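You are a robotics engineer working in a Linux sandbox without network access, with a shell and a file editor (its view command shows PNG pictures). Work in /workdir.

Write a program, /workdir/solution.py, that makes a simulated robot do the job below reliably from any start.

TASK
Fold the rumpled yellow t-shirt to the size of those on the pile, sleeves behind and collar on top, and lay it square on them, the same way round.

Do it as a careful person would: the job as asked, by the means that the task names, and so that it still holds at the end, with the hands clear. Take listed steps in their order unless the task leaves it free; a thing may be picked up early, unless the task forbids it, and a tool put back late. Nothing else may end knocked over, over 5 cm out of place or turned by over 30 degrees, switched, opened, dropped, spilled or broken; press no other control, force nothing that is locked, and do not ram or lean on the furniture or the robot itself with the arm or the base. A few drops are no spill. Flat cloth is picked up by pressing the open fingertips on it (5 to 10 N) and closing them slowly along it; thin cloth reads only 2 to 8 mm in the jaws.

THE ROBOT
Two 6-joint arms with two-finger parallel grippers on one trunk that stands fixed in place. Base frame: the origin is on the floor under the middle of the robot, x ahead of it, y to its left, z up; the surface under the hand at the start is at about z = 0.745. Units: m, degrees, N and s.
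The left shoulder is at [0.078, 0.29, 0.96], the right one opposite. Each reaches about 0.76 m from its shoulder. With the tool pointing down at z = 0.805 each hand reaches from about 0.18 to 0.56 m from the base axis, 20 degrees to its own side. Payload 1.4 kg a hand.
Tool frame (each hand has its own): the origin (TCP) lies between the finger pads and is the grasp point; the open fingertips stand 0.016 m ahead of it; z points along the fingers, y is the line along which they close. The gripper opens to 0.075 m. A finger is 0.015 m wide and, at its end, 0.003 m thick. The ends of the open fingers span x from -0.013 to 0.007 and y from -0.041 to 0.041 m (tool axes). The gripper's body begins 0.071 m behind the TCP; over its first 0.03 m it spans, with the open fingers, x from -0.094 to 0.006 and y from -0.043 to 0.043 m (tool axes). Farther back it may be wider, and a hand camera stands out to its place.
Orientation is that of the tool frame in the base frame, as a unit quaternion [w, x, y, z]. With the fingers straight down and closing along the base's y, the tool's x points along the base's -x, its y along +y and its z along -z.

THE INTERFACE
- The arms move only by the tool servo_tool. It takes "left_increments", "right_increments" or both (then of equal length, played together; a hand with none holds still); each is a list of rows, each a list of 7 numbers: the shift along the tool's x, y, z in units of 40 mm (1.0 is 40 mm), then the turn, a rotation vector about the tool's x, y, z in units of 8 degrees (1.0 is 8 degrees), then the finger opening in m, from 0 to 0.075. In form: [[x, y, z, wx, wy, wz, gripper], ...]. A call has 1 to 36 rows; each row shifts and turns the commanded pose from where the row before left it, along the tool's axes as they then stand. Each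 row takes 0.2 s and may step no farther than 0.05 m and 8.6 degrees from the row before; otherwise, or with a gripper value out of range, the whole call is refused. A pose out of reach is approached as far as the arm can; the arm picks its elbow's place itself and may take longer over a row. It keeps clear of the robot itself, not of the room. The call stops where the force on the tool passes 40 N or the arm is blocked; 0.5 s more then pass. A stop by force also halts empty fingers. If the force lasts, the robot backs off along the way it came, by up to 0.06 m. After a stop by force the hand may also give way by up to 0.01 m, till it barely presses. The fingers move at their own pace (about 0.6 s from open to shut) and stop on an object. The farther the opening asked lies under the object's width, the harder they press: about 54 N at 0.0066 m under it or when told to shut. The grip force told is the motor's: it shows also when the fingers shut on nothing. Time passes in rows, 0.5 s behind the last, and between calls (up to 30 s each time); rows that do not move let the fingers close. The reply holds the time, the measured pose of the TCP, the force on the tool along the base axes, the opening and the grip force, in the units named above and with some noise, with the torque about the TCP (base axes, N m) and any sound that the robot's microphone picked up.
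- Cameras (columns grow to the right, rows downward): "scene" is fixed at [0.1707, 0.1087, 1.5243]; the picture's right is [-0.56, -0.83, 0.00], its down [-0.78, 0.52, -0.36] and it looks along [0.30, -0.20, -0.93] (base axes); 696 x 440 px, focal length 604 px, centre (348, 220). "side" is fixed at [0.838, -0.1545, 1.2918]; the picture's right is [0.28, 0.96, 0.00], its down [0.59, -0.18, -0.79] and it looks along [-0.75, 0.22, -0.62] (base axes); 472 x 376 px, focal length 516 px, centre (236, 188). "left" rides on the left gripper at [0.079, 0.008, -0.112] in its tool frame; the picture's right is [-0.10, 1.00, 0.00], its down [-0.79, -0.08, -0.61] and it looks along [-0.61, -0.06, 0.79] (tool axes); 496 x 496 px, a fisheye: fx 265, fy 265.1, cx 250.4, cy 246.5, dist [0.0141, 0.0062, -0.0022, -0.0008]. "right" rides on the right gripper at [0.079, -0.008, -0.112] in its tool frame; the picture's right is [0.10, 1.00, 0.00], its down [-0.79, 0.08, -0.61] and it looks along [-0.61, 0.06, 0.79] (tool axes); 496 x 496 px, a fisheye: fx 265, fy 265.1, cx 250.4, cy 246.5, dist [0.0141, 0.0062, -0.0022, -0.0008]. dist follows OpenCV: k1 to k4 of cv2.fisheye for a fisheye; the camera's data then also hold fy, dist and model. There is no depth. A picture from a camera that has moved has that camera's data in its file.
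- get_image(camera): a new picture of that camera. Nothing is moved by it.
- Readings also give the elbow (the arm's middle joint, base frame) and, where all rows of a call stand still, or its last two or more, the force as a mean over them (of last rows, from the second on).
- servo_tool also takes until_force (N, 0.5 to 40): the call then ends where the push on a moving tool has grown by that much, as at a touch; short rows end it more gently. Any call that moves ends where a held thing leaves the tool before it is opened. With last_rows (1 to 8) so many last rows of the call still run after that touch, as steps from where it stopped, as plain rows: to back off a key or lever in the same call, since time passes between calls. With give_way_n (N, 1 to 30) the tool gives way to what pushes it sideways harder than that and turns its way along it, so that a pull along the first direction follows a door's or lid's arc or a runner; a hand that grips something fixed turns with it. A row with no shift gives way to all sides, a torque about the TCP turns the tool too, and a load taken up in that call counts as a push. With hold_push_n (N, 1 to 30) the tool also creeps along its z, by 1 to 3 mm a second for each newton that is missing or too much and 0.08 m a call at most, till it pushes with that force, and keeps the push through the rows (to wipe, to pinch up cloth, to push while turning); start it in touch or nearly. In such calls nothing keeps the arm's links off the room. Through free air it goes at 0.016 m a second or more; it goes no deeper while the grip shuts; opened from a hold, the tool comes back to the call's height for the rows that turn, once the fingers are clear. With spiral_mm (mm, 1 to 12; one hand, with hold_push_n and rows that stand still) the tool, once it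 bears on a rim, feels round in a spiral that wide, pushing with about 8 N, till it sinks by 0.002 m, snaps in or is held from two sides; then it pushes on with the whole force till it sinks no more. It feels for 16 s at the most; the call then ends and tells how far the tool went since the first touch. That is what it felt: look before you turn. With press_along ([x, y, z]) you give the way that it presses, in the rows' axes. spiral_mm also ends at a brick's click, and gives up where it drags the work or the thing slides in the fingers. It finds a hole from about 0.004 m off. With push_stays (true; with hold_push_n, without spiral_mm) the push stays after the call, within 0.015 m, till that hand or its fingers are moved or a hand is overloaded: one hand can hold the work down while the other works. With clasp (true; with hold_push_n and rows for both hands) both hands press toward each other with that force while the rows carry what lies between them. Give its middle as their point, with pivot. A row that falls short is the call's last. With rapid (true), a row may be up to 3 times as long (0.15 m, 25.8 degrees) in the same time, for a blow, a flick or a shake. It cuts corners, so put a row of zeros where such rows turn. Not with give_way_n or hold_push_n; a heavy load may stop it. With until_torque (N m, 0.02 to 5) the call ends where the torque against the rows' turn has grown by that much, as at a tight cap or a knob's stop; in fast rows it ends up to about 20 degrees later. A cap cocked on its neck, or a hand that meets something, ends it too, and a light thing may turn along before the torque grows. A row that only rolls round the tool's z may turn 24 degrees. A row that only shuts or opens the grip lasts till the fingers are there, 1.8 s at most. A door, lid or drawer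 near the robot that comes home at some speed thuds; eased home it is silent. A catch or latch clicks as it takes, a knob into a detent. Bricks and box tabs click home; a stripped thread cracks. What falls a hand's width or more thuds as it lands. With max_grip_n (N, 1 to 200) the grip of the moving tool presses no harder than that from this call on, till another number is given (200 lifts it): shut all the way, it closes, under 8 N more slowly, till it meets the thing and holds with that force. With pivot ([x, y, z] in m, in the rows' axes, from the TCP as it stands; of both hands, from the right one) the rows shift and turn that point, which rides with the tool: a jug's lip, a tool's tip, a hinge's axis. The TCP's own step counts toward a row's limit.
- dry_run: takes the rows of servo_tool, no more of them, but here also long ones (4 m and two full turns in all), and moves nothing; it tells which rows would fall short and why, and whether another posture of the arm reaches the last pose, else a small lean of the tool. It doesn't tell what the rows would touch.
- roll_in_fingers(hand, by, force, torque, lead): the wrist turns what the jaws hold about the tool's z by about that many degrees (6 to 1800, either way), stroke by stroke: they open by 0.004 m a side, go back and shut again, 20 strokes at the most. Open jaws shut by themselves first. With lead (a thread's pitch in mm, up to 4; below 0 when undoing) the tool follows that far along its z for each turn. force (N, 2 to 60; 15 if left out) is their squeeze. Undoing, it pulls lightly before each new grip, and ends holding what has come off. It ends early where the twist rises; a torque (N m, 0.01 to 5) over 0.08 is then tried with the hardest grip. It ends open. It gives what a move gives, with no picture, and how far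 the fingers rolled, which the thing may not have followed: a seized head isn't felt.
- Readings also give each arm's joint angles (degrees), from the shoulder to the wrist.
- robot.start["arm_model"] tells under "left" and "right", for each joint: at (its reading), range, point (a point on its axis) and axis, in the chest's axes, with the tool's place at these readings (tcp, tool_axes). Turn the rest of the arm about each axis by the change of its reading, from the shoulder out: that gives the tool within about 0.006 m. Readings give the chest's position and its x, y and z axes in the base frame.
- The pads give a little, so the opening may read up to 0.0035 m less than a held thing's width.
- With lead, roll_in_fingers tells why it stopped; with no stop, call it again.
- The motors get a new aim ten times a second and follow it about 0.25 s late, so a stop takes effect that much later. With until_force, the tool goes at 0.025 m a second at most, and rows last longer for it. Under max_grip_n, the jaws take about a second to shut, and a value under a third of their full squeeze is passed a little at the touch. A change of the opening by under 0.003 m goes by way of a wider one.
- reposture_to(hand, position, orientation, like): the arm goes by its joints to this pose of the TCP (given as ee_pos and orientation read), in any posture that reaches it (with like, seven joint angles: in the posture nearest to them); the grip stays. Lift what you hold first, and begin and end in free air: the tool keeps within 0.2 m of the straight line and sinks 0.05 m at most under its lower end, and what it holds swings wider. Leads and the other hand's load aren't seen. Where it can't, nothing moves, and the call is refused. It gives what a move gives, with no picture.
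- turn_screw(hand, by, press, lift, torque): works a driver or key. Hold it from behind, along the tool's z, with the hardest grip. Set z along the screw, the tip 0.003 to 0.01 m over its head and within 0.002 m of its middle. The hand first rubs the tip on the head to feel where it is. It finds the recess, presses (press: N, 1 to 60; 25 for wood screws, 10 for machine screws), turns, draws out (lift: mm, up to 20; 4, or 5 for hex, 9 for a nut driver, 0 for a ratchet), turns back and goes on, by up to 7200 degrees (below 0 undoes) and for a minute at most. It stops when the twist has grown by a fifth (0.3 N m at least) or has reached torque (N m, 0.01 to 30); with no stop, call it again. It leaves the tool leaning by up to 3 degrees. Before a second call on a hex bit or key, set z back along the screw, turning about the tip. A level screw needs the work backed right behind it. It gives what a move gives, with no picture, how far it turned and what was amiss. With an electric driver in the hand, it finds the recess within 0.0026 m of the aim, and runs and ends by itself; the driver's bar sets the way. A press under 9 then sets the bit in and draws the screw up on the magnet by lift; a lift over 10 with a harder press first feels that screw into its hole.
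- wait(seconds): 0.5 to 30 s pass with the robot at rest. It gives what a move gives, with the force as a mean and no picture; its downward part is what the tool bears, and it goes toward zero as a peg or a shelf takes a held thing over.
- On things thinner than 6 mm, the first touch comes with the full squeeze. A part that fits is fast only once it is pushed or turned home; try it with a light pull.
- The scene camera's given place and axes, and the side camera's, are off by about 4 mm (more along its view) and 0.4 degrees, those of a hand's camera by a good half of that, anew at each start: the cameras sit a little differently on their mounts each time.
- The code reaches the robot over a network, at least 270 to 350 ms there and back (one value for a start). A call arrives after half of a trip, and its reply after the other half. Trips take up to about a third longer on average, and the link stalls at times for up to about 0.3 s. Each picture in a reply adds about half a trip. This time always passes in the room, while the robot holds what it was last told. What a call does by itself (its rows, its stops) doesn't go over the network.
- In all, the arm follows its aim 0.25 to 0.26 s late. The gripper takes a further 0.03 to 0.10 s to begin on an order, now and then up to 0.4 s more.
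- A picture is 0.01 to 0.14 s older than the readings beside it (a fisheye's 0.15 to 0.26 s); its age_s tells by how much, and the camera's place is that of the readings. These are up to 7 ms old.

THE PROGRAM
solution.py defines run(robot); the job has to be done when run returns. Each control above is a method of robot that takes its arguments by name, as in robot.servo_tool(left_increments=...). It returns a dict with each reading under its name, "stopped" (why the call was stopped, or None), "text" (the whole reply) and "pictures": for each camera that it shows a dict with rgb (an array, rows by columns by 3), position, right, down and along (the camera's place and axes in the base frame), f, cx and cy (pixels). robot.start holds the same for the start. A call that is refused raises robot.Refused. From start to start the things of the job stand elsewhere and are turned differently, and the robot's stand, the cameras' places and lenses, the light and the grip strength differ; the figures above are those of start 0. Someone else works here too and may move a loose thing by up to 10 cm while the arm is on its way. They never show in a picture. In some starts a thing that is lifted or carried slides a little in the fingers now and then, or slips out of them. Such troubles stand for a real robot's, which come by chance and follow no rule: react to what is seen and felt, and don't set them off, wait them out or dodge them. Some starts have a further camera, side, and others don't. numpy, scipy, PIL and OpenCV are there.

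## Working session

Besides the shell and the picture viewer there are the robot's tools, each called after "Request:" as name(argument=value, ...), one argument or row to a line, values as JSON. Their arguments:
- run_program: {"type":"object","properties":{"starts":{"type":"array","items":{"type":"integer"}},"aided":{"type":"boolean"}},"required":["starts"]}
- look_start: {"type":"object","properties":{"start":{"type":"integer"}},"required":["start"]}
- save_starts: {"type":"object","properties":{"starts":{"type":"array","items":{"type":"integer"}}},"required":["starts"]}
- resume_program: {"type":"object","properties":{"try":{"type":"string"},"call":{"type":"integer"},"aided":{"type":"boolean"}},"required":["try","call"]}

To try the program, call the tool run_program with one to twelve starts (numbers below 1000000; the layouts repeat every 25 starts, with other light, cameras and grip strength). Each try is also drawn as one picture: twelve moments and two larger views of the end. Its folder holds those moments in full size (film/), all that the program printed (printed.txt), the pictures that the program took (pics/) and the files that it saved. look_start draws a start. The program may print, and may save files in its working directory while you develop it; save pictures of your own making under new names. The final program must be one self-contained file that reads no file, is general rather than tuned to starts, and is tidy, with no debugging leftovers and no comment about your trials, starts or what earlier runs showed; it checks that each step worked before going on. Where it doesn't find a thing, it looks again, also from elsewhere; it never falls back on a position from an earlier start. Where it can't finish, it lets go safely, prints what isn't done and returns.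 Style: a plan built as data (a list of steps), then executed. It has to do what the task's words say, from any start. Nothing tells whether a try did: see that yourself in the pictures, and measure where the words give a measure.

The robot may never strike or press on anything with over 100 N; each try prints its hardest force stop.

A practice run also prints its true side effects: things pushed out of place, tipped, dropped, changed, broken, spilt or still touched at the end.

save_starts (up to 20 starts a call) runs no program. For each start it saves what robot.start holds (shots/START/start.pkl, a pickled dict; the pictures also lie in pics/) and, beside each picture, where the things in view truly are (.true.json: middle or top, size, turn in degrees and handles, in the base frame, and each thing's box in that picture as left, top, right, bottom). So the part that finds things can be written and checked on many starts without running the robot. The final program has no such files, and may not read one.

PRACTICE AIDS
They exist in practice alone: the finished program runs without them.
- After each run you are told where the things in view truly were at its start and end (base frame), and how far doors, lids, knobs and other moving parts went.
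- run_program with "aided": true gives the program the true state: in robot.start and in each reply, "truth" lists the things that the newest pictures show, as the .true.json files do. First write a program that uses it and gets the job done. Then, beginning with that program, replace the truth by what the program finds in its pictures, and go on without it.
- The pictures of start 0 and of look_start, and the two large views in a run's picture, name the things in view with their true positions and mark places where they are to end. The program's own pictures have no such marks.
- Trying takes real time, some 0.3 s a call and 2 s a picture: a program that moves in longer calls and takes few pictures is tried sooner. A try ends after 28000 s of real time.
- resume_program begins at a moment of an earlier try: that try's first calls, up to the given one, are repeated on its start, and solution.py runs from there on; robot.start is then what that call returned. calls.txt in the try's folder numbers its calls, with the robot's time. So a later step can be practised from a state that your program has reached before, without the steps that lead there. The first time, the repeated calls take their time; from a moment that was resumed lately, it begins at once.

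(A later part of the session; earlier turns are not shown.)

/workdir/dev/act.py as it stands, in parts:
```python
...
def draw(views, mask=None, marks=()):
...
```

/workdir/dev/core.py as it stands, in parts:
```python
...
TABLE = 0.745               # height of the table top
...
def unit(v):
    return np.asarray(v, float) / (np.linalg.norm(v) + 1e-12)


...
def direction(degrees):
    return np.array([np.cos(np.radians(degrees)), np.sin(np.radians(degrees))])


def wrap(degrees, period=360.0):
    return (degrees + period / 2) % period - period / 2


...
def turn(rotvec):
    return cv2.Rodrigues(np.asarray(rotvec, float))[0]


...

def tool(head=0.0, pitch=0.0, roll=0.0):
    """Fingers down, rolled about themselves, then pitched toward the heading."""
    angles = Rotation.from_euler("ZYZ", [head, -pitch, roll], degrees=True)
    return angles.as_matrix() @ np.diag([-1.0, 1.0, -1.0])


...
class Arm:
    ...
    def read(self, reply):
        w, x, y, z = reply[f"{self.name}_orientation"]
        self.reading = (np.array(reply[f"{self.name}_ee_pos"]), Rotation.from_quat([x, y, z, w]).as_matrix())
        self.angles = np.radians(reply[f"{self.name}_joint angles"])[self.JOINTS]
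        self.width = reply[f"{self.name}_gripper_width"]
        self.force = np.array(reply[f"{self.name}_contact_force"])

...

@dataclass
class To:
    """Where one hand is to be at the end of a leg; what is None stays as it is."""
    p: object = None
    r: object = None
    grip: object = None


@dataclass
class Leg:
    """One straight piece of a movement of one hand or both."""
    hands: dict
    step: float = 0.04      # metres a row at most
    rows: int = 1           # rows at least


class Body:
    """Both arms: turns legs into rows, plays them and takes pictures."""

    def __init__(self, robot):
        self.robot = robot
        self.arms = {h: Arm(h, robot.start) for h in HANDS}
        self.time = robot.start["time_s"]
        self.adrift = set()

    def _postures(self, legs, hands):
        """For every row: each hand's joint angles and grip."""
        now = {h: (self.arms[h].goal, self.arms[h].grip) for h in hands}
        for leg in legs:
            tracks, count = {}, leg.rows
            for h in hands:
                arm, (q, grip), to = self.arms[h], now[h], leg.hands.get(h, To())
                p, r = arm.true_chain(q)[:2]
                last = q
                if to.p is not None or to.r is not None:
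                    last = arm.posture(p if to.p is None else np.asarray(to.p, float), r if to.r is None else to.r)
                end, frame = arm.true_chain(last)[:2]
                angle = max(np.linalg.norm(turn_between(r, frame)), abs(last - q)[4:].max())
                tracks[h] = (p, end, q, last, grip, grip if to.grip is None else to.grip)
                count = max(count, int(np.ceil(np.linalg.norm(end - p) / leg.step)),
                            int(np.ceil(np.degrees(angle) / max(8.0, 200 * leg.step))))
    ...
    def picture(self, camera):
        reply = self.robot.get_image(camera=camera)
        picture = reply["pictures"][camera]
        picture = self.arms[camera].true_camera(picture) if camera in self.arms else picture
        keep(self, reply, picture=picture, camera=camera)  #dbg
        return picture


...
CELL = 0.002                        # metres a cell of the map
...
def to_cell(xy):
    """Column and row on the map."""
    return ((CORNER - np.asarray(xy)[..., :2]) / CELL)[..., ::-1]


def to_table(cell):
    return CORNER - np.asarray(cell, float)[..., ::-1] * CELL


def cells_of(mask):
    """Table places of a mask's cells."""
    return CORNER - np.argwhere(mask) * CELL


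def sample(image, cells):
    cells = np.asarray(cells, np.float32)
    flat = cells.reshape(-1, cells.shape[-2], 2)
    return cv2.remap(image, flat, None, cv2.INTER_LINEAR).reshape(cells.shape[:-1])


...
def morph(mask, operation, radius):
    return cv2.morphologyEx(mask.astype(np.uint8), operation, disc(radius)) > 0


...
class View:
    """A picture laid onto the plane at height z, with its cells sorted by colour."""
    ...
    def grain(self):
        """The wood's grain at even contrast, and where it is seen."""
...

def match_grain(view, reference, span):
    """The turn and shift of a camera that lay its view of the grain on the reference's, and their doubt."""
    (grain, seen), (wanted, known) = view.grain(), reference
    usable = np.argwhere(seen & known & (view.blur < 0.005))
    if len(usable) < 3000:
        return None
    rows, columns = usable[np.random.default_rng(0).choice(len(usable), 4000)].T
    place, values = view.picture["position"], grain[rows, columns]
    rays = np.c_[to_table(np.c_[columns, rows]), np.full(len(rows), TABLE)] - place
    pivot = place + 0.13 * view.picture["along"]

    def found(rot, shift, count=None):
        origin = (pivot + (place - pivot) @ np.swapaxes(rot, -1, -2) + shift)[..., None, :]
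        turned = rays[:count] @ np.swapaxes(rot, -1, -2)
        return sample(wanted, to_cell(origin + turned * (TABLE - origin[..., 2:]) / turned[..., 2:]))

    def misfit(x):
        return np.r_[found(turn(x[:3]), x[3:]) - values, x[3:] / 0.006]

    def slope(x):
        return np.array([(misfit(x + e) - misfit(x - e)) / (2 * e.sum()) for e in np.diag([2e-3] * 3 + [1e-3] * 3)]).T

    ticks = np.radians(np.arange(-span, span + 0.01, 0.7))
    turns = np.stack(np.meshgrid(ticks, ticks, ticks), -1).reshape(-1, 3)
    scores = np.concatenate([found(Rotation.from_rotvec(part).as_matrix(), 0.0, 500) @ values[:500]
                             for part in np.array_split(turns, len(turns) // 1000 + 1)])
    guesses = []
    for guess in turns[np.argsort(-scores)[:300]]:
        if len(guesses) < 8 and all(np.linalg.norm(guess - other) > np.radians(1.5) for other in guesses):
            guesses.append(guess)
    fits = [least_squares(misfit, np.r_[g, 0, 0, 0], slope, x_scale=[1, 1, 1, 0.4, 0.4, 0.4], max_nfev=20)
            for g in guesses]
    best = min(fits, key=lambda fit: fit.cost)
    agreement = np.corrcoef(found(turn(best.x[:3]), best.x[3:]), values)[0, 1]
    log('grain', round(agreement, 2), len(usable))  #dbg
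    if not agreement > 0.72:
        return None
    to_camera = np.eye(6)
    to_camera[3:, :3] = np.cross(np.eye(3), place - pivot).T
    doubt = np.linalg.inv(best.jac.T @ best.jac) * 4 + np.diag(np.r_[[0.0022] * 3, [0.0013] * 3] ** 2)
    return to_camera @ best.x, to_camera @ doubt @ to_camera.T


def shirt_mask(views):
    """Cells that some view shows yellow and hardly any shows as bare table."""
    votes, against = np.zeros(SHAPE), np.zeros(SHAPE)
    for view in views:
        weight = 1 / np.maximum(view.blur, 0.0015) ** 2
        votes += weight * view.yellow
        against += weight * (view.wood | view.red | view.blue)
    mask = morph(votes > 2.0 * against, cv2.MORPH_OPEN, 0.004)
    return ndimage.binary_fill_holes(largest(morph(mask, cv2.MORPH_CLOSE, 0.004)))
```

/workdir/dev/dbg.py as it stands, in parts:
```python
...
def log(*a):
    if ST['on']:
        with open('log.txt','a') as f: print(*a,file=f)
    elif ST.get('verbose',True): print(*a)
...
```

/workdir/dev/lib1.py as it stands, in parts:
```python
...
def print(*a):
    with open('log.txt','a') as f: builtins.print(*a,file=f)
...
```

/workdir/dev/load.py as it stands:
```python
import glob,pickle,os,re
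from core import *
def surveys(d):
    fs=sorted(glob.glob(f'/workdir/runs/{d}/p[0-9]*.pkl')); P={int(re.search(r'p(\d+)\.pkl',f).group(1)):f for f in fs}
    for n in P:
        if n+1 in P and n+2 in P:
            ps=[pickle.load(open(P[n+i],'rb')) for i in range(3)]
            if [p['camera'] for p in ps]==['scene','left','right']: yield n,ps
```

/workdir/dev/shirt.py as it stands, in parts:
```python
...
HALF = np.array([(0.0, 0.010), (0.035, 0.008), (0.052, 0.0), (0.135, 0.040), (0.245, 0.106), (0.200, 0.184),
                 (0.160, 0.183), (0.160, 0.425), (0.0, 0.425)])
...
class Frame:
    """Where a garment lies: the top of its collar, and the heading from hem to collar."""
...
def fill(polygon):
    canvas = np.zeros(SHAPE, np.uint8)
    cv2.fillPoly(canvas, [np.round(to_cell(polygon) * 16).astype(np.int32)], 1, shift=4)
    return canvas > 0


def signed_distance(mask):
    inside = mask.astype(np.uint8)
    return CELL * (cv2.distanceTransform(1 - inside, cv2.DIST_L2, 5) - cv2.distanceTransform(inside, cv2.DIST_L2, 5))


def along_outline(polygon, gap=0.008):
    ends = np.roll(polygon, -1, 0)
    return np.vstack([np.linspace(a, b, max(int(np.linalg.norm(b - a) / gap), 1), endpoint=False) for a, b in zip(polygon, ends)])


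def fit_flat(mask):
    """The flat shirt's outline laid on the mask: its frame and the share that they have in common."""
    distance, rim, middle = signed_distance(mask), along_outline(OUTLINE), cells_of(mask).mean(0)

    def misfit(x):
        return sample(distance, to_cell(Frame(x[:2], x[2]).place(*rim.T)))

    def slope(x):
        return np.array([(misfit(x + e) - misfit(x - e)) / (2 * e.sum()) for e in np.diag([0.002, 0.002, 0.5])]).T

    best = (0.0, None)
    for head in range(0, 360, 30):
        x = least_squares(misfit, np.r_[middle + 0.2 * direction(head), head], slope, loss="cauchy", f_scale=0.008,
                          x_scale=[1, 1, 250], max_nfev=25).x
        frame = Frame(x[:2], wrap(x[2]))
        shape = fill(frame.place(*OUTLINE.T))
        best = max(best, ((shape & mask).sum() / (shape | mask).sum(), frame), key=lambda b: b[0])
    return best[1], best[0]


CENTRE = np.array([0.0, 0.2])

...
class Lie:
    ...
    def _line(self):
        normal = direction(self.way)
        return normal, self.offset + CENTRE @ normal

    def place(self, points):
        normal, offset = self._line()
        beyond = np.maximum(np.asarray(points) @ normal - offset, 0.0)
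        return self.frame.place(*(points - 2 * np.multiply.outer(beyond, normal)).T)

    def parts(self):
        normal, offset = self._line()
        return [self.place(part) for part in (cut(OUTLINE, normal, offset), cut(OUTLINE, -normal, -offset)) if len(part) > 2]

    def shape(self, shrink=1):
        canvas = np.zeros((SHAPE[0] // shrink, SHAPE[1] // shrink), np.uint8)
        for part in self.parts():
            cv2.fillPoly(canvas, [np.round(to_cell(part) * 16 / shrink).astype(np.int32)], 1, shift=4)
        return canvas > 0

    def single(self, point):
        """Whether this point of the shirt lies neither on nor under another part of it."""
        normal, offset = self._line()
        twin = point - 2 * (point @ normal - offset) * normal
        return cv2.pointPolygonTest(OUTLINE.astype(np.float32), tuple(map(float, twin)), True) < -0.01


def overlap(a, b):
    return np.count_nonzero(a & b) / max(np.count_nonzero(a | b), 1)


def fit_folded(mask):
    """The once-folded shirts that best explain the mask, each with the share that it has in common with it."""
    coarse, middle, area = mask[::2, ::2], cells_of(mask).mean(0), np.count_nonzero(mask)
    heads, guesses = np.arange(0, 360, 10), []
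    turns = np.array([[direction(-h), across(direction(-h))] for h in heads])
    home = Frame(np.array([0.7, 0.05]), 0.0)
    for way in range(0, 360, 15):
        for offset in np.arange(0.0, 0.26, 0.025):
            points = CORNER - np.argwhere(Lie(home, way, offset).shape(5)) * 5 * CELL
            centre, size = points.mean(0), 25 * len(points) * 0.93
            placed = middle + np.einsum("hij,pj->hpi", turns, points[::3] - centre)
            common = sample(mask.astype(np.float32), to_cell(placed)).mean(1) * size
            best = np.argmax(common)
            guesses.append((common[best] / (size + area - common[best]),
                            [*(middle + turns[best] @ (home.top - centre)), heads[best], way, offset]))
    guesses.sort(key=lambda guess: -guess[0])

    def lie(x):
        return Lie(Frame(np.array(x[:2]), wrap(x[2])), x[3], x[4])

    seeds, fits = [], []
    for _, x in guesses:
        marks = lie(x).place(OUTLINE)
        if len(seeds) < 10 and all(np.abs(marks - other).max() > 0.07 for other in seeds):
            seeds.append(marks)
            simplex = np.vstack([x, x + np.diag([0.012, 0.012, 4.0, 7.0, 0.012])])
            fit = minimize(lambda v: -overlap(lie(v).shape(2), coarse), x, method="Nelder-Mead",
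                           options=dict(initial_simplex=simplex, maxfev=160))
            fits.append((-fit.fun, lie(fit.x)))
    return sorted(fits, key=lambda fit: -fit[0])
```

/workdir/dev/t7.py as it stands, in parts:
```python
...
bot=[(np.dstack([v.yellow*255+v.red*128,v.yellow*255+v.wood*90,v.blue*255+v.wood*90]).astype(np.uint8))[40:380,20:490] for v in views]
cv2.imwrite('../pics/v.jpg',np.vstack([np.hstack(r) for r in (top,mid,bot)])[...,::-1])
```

```bash
cd /workdir/dev; python3 - <<'E'
s=open('core.py').read()
a=s.index("def match_grain(view, reference, span):"); b=s.index("def shirt_mask(views):")
s=s[:a]+'''def match_grain(view, reference, span):
    """The turn and shift of a camera that lay its view of the grain on the reference's, and their doubt."""
    (grain, seen), (wanted, known) = view.grain(), reference
    usable = np.argwhere(seen & known & (view.blur < 0.005))
    if len(usable) < 3000:
        return None
    rows, columns = usable[np.random.default_rng(0).choice(len(usable), 4000)].T
    place, values = view.picture["position"], grain[rows, columns]
    rays = np.c_[to_table(np.c_[columns, rows]), np.full(len(rows), TABLE)] - place
    pivot = place + 0.13 * view.picture["along"]

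    def found(rot, shift, count=None):
        origin = (pivot + (place - pivot) @ np.swapaxes(rot, -1, -2) + shift)[..., None, :]
        turned = rays[:count] @ np.swapaxes(rot, -1, -2)
        return sample(wanted, to_cell(origin + turned * (TABLE - origin[..., 2:]) / turned[..., 2:]))

    def misfit(x):
        return np.r_[found(turn(x[:3]), x[3:]) - values, x[3:] / 0.006]

    ticks = np.radians(np.arange(-span, span + 0.01, 0.7))
    turns = np.stack(np.meshgrid(ticks, ticks, ticks), -1).reshape(-1, 3)
    scores = np.concatenate([found(Rotation.from_rotvec(part).as_matrix(), 0.0, 500) @ values[:500]
                             for part in np.array_split(turns, len(turns) // 1000 + 1)])
    guesses = []
    for guess in turns[np.argsort(-scores)[:300]]:
        if len(guesses) < 8 and all(np.linalg.norm(guess - other) > np.radians(1.5) for other in guesses):
            guesses.append(guess)
    fits = [least_squares(misfit, np.r_[guess, 0, 0, 0], slope_of(misfit, [2e-3] * 3 + [1e-3] * 3),
                          x_scale=[1, 1, 1, 0.4, 0.4, 0.4], max_nfev=20) for guess in guesses]
    best = min(fits, key=lambda fit: fit.cost)
    agreement = np.corrcoef(found(turn(best.x[:3]), best.x[3:]), values)[0, 1]
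    log('   grain', round(agreement, 2), len(usable), np.degrees(best.x[:3]).round(1), (best.x[3:] * 1000).round())  #dbg
    if not agreement > 0.72:
        return None
    to_camera = np.eye(6)
    to_camera[3:, :3] = np.cross(np.eye(3), place - pivot).T
    doubt = np.linalg.inv(best.jac.T @ best.jac) * 4 + np.diag(np.r_[[0.0022] * 3, [0.0013] * 3] ** 2)
    return to_camera @ best.x, to_camera @ doubt @ to_camera.T


def moved(picture, correction):
    """The picture, with its camera turned and shifted."""
    axes = {k: turn(correction[:3]) @ picture[k] for k in ("right", "down", "along")}
    return dict(picture, position=picture["position"] + correction[3:], **axes)


'''+s[b:]
s=s.replace('''def tool(head=0.0''','''def slope_of(function, steps):
    """The function's Jacobian, by differences over such steps."""
    return lambda x: np.array([(function(x + e) - function(x - e)) / (2 * e.sum()) for e in np.diag(steps)]).T


def tool(head=0.0''')
open('core.py','w').write(s)

s=open('shirt.py').read()
a=s.index("def fit_flat(mask):"); b=s.index("CENTRE = np")
s=s[:a]+'''def overlap(a, b):
    return np.count_nonzero(a & b) / max(np.count_nonzero(a | b), 1)


def fit_outline(mask, outline, heads=range(0, 360, 30)):
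    """An outline laid on the mask: the share that they have in common, and its frame."""
    distance, rim, middle = signed_distance(mask), along_outline(outline), cells_of(mask).mean(0)

    def misfit(x):
        return sample(distance, to_cell(Frame(x[:2], x[2]).place(*rim.T)))

    fits = []
    for head in heads:
        x = least_squares(misfit, np.r_[middle + outline[:, 1].max() / 2 * direction(head), head],
                          slope_of(misfit, [0.002, 0.002, 0.5]), loss="cauchy", f_scale=0.008,
                          x_scale=[1, 1, 250], max_nfev=25).x
        frame = Frame(x[:2], wrap(x[2]))
        fits.append((overlap(fill(frame.place(*outline.T)), mask), frame))
    return max(fits, key=lambda fit: fit[0])


def folded_outline(width, length):
    """The outline of a shirt folded to this size."""
    side = width / 2
    half = np.array([*HALF[:3], (side, np.interp(side, *HALF[2:4].T)), (side, length), (0.0, length)])
    return np.vstack([half, half[-2:0:-1] * [-1, 1]])


'''+s[b:]
s=s.replace('''def overlap(a, b):
    return np.count_nonzero(a & b) / max(np.count_nonzero(a | b), 1)


def fit_folded''','def fit_folded')
s=s.replace('"""The once-folded shirts that best explain the mask, each with the share that it has in common with it."""','"""The once-folded shirt that best explains the mask, after the share that they have in common."""')
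s=s.replace("    return sorted(fits, key=lambda fit: -fit[0])","    return max(fits, key=lambda fit: fit[0])")
s+='''

@dataclass
class Edge:
    """A place on the cloth's outline, and the way from there into the cloth."""
    xy: np.ndarray
    inward: np.ndarray


def tip_near(mask, guess, inward, radius=0.055):
    """The cloth's outermost place near the guess; None if it has no free end there."""
    cells = cells_of(mask)
    cells = cells[np.linalg.norm(cells - guess, axis=1) < radius]
    if len(cells) < 60:
        return None
    depth = (cells - guess) @ inward
    tip = cells[depth < depth.min() + 0.005].mean(0) - 0.003 * inward
    return Edge(tip, inward) if np.linalg.norm(tip - guess) < radius - 0.012 else None


def tips(mask):
    """The cloth's outermost places, all round."""
    cells, found = cells_of(mask), []
    for head in range(0, 360, 10):
        tip = cells[np.argmax(cells @ direction(head))]
        if all(np.linalg.norm(tip - other.xy) > 0.03 for other in found):
            found.append(Edge(tip, unit(cells[np.linalg.norm(cells - tip, axis=1) < 0.05].mean(0) - tip)))
    return found


def free_ends(mask, lie):
    """The hem's corners and the cuffs that lie free, in one thickness, by name and side."""
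    ends = {}
    for name, point, inward in (("hem", (0.16, 0.425), (-0.71, -0.71)), ("cuff", (0.23, 0.132), (-0.87, -0.5))):
        for side in (1, -1):
            outer, inner = (np.array([point, np.add(point, 0.03 * np.array(inward))]) * [side, 1])
            guess, way = lie.place(outer), unit(lie.place(inner) - lie.place(outer))
            tip = tip_near(mask, guess, way)
            held = tip is not None and np.linalg.norm(cells_of(lie.shape()) - guess + 0.02 * way, axis=1).min() > 0.01
            if held:
                ends[name, side] = tip
    return ends
'''
open('shirt.py','w').write(s)
E
cat > t6.py <<'E'
import sys,time
from act import draw
import dbg
from shirt import *
from load import *
ims=[]
for d in sys.argv[1:]:
    for n,ps in surveys(d):
        views=[View(p['picture'],TABLE+0.003) for p in ps]; mask=shirt_mask(views); dbg.ST['truth']=ps[-1]['truth']
        area=mask.sum()*CELL**2
        if area<0.07: continue
        t=time.time(); share,lie=fit_folded(mask); im=draw(views,mask)
        for part in lie.parts(): cv2.polylines(im,[np.round(to_cell(part)).astype(np.int32)],True,(0,0,255),1)
        ends=free_ends(mask,lie)
        for k,e in ends.items(): cv2.arrowedLine(im,tuple(to_cell(e.xy).astype(int)),tuple(to_cell(e.xy+0.04*e.inward).astype(int)),(255,0,0) if k[0]=='hem' else (0,160,0),2)
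        pr=mask&~np.any([v.yellow for v in views],0)&np.any([v.brown for v in views],0)
        im[morph(pr,cv2.MORPH_OPEN,0.004)]=(255,255,255)
        im=np.ascontiguousarray(im[70:370,40:410])
        cv2.putText(im,f"{d[-2:]}/{n} A{area:.3f} {share:.2f} {pr.sum()*4e-2:.0f}",(3,14),0,0.45,(0,0,0),2)
        ims.append(im)
ims+=[np.zeros_like(ims[0])]*(-len(ims)%4)
cv2.imwrite('../pics/v.jpg',np.vstack([np.hstack(ims[i:i+4]) for i in range(0,len(ims),4)])[...,::-1])
E
python3 t6.py 008_start25 008_start26 008_start32 008_start35 017_start26 016_start26 014_start26
```

```text
(no output)
```

View /workdir/pics/v.jpg

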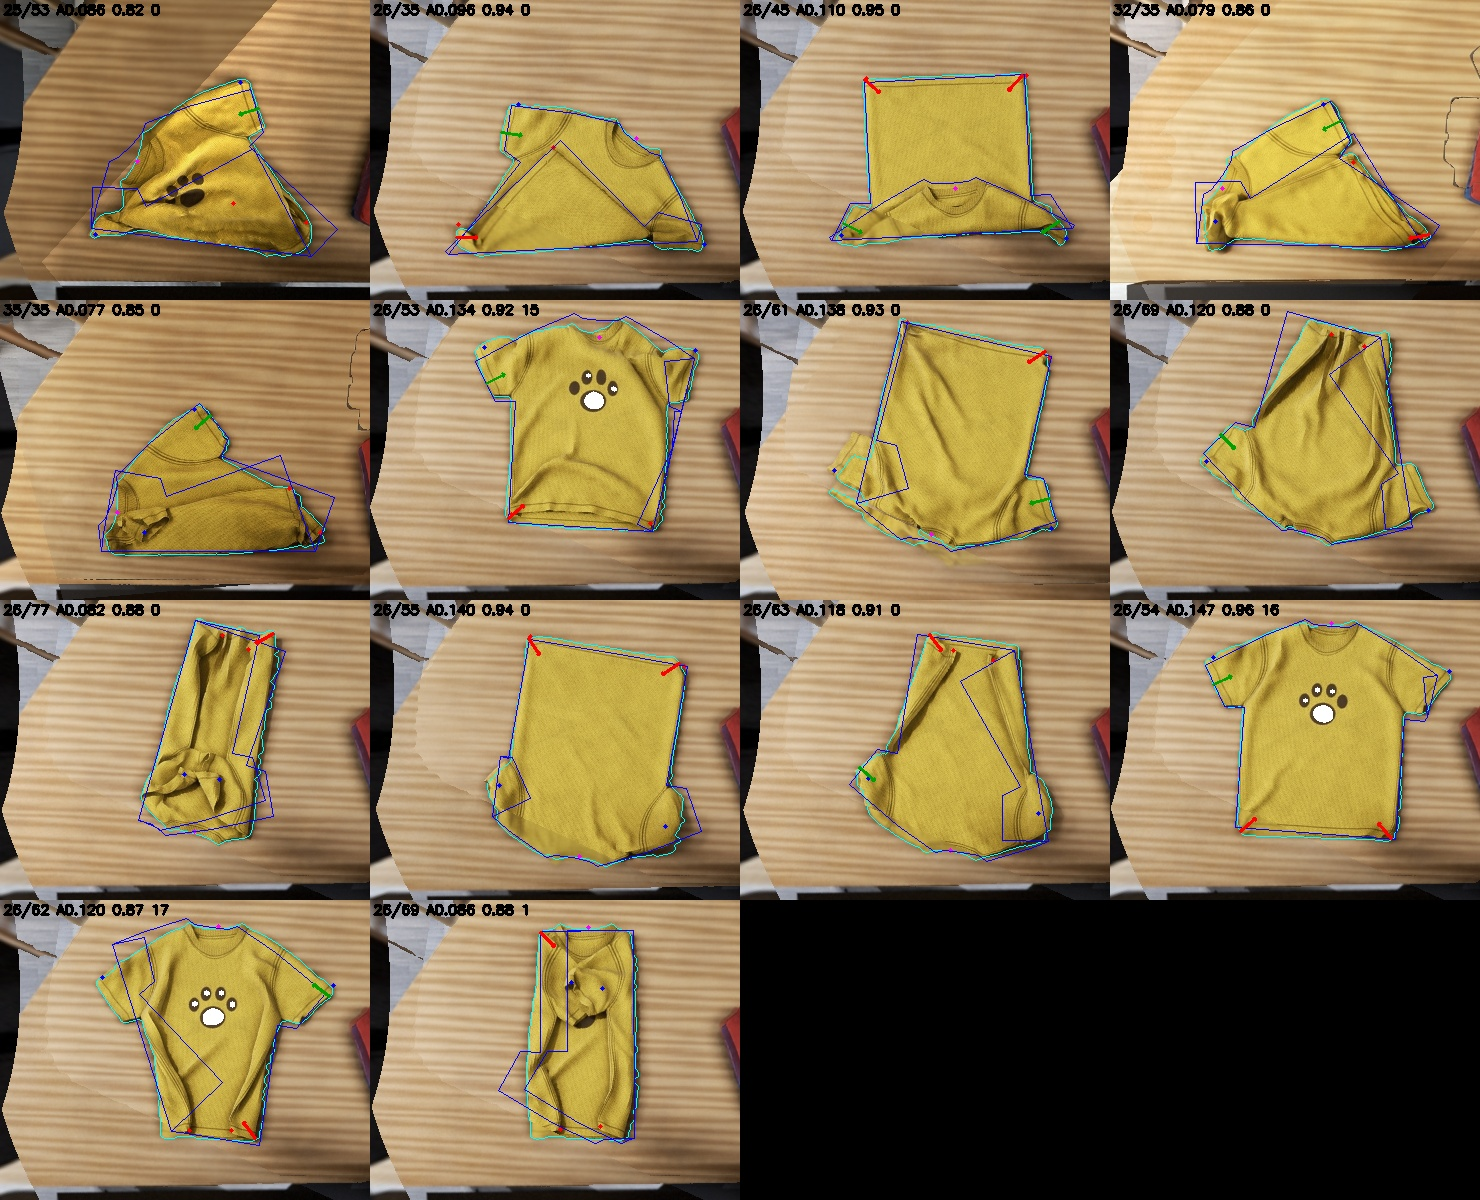

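```bash
cd /workdir/dev; python3 - <<'E'
s=open('shirt.py').read()
a=s.index("def tip_near(")
s=s[:a]+'''def around(cells, xy, radius):
    return cells[np.linalg.norm(cells - xy, axis=1) < radius]


def tip_near(mask, guess, inward, radius=0.075):
    """The cloth's outermost place near the guess; None if it has no free end there."""
    cells = around(cells_of(mask), guess, radius)
    if len(cells) < 60:
        return None
    depth = (cells - guess) @ inward
    tip = cells[depth < depth.min() + 0.005].mean(0) - 0.003 * inward
    return Edge(tip, inward) if np.linalg.norm(tip - guess) < radius - 0.015 else None


def tips(mask):
    """The cloth's outermost places, all round."""
    cells, found = cells_of(mask), []
    for head in range(0, 360, 10):
        tip = cells[np.argmax(cells @ direction(head))]
        if all(np.linalg.norm(tip - other.xy) > 0.03 for other in found):
            found.append(Edge(tip, unit(around(cells, tip, 0.05).mean(0) - tip)))
    return found


def free_ends(mask, lie):
    """The hem's corners and the cuffs that lie free, by name and side."""
    model, ends = cells_of(lie.shape()), {}
    for name, (side, down) in (("hem", HALF[7]), ("cuff", 0.65 * HALF[4] + 0.35 * HALF[5])):
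        for sign in (1, -1):
            point = np.array([sign * side, down])
            guess = lie.place(point)
            near = around(model, guess, 0.05)
            if len(near) * CELL ** 2 < 0.005 and (lie.single(point) or abs(lie.beyond(point)) < 0.035):
                tip = tip_near(mask, guess, unit(near.mean(0) - guess))
                if tip:
                    ends[name, sign] = tip
    return ends


def print_mask(views):
    """Dark patches wholly within the yellow, from the view that shows most of them."""
    patches = [morph(view.brown & ndimage.binary_fill_holes(view.yellow), cv2.MORPH_OPEN, 0.004) for view in views]
    return max(patches, key=np.count_nonzero)
'''
s=s.replace('''    def place(self, points):
        normal, offset = self._line()
        beyond = np.maximum(np.asarray(points) @ normal - offset, 0.0)
        return self.frame.place(*(points - 2 * np.multiply.outer(beyond, normal)).T)
''','''    def beyond(self, points):
        normal, offset = self._line()
        return points @ normal - offset

    def place(self, points):
        shift = 2 * np.multiply.outer(np.maximum(self.beyond(points), 0.0), direction(self.way))
        return self.frame.place(*(points - shift).T)
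''')
s=s.replace('''        normal, offset = self._line()
        twin = point - 2 * (point @ normal - offset) * normal
''','''        twin = point - 2 * self.beyond(point) * direction(self.way)
''')
open('shirt.py','w').write(s)
s=open('t6.py').read()
s=s.replace("pr=mask&~np.any([v.yellow for v in views],0)&np.any([v.brown for v in views],0)","pr=print_mask(views)")
open('t6.py','w').write(s)
E
python3 t6.py 008_start25 008_start26 008_start32 008_start35 017_start26 ; python3 - <<'E'
from shirt import *
from load import *
for d,k in (('008_start25',53),('017_start26',53)):
  for n,ps in surveys(d):
    if n!=k: continue
    t=ps[0]['truth']
    for p in ps:
        v=View(p['picture']); f=ndimage.binary_fill_holes(v.yellow); g=cv2.GaussianBlur(v.rgb,(0,0),2).astype(int).sum(-1).astype(float); g[~morph(f,cv2.MORPH_ERODE,0.02)]=1e9
        i=np.unravel_index(np.argmin(g),g.shape); print(d,p['camera'],v.rgb[i],v.yellow[i],v.brown[i],np.median(v.rgb[v.yellow],0),np.median(v.rgb[v.wood],0),(f&~v.yellow).sum()*0.04)
E
```

```text
008_start25 scene [36 24  9] False True [183. 144.  47.] [154. 119.  77.] 17.080000000000002
008_start25 left [21 12  4] False True [147. 114.  37.] [142. 107.  68.] 11.64
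008_start25 right [8 2 0] False True [130. 103.  34.] [120.  91.  57.] 7.5600000000000005
017_start26 scene [68 53 36] False True [198. 173.  70.] [181. 148. 108.] 26.68
017_start26 left [65 50 31] False True [188. 161.  68.] [175. 142. 101.] 20.36
017_start26 right [60 41  3] True False [184. 163.  69.] [174. 146. 109.] 18.96
```

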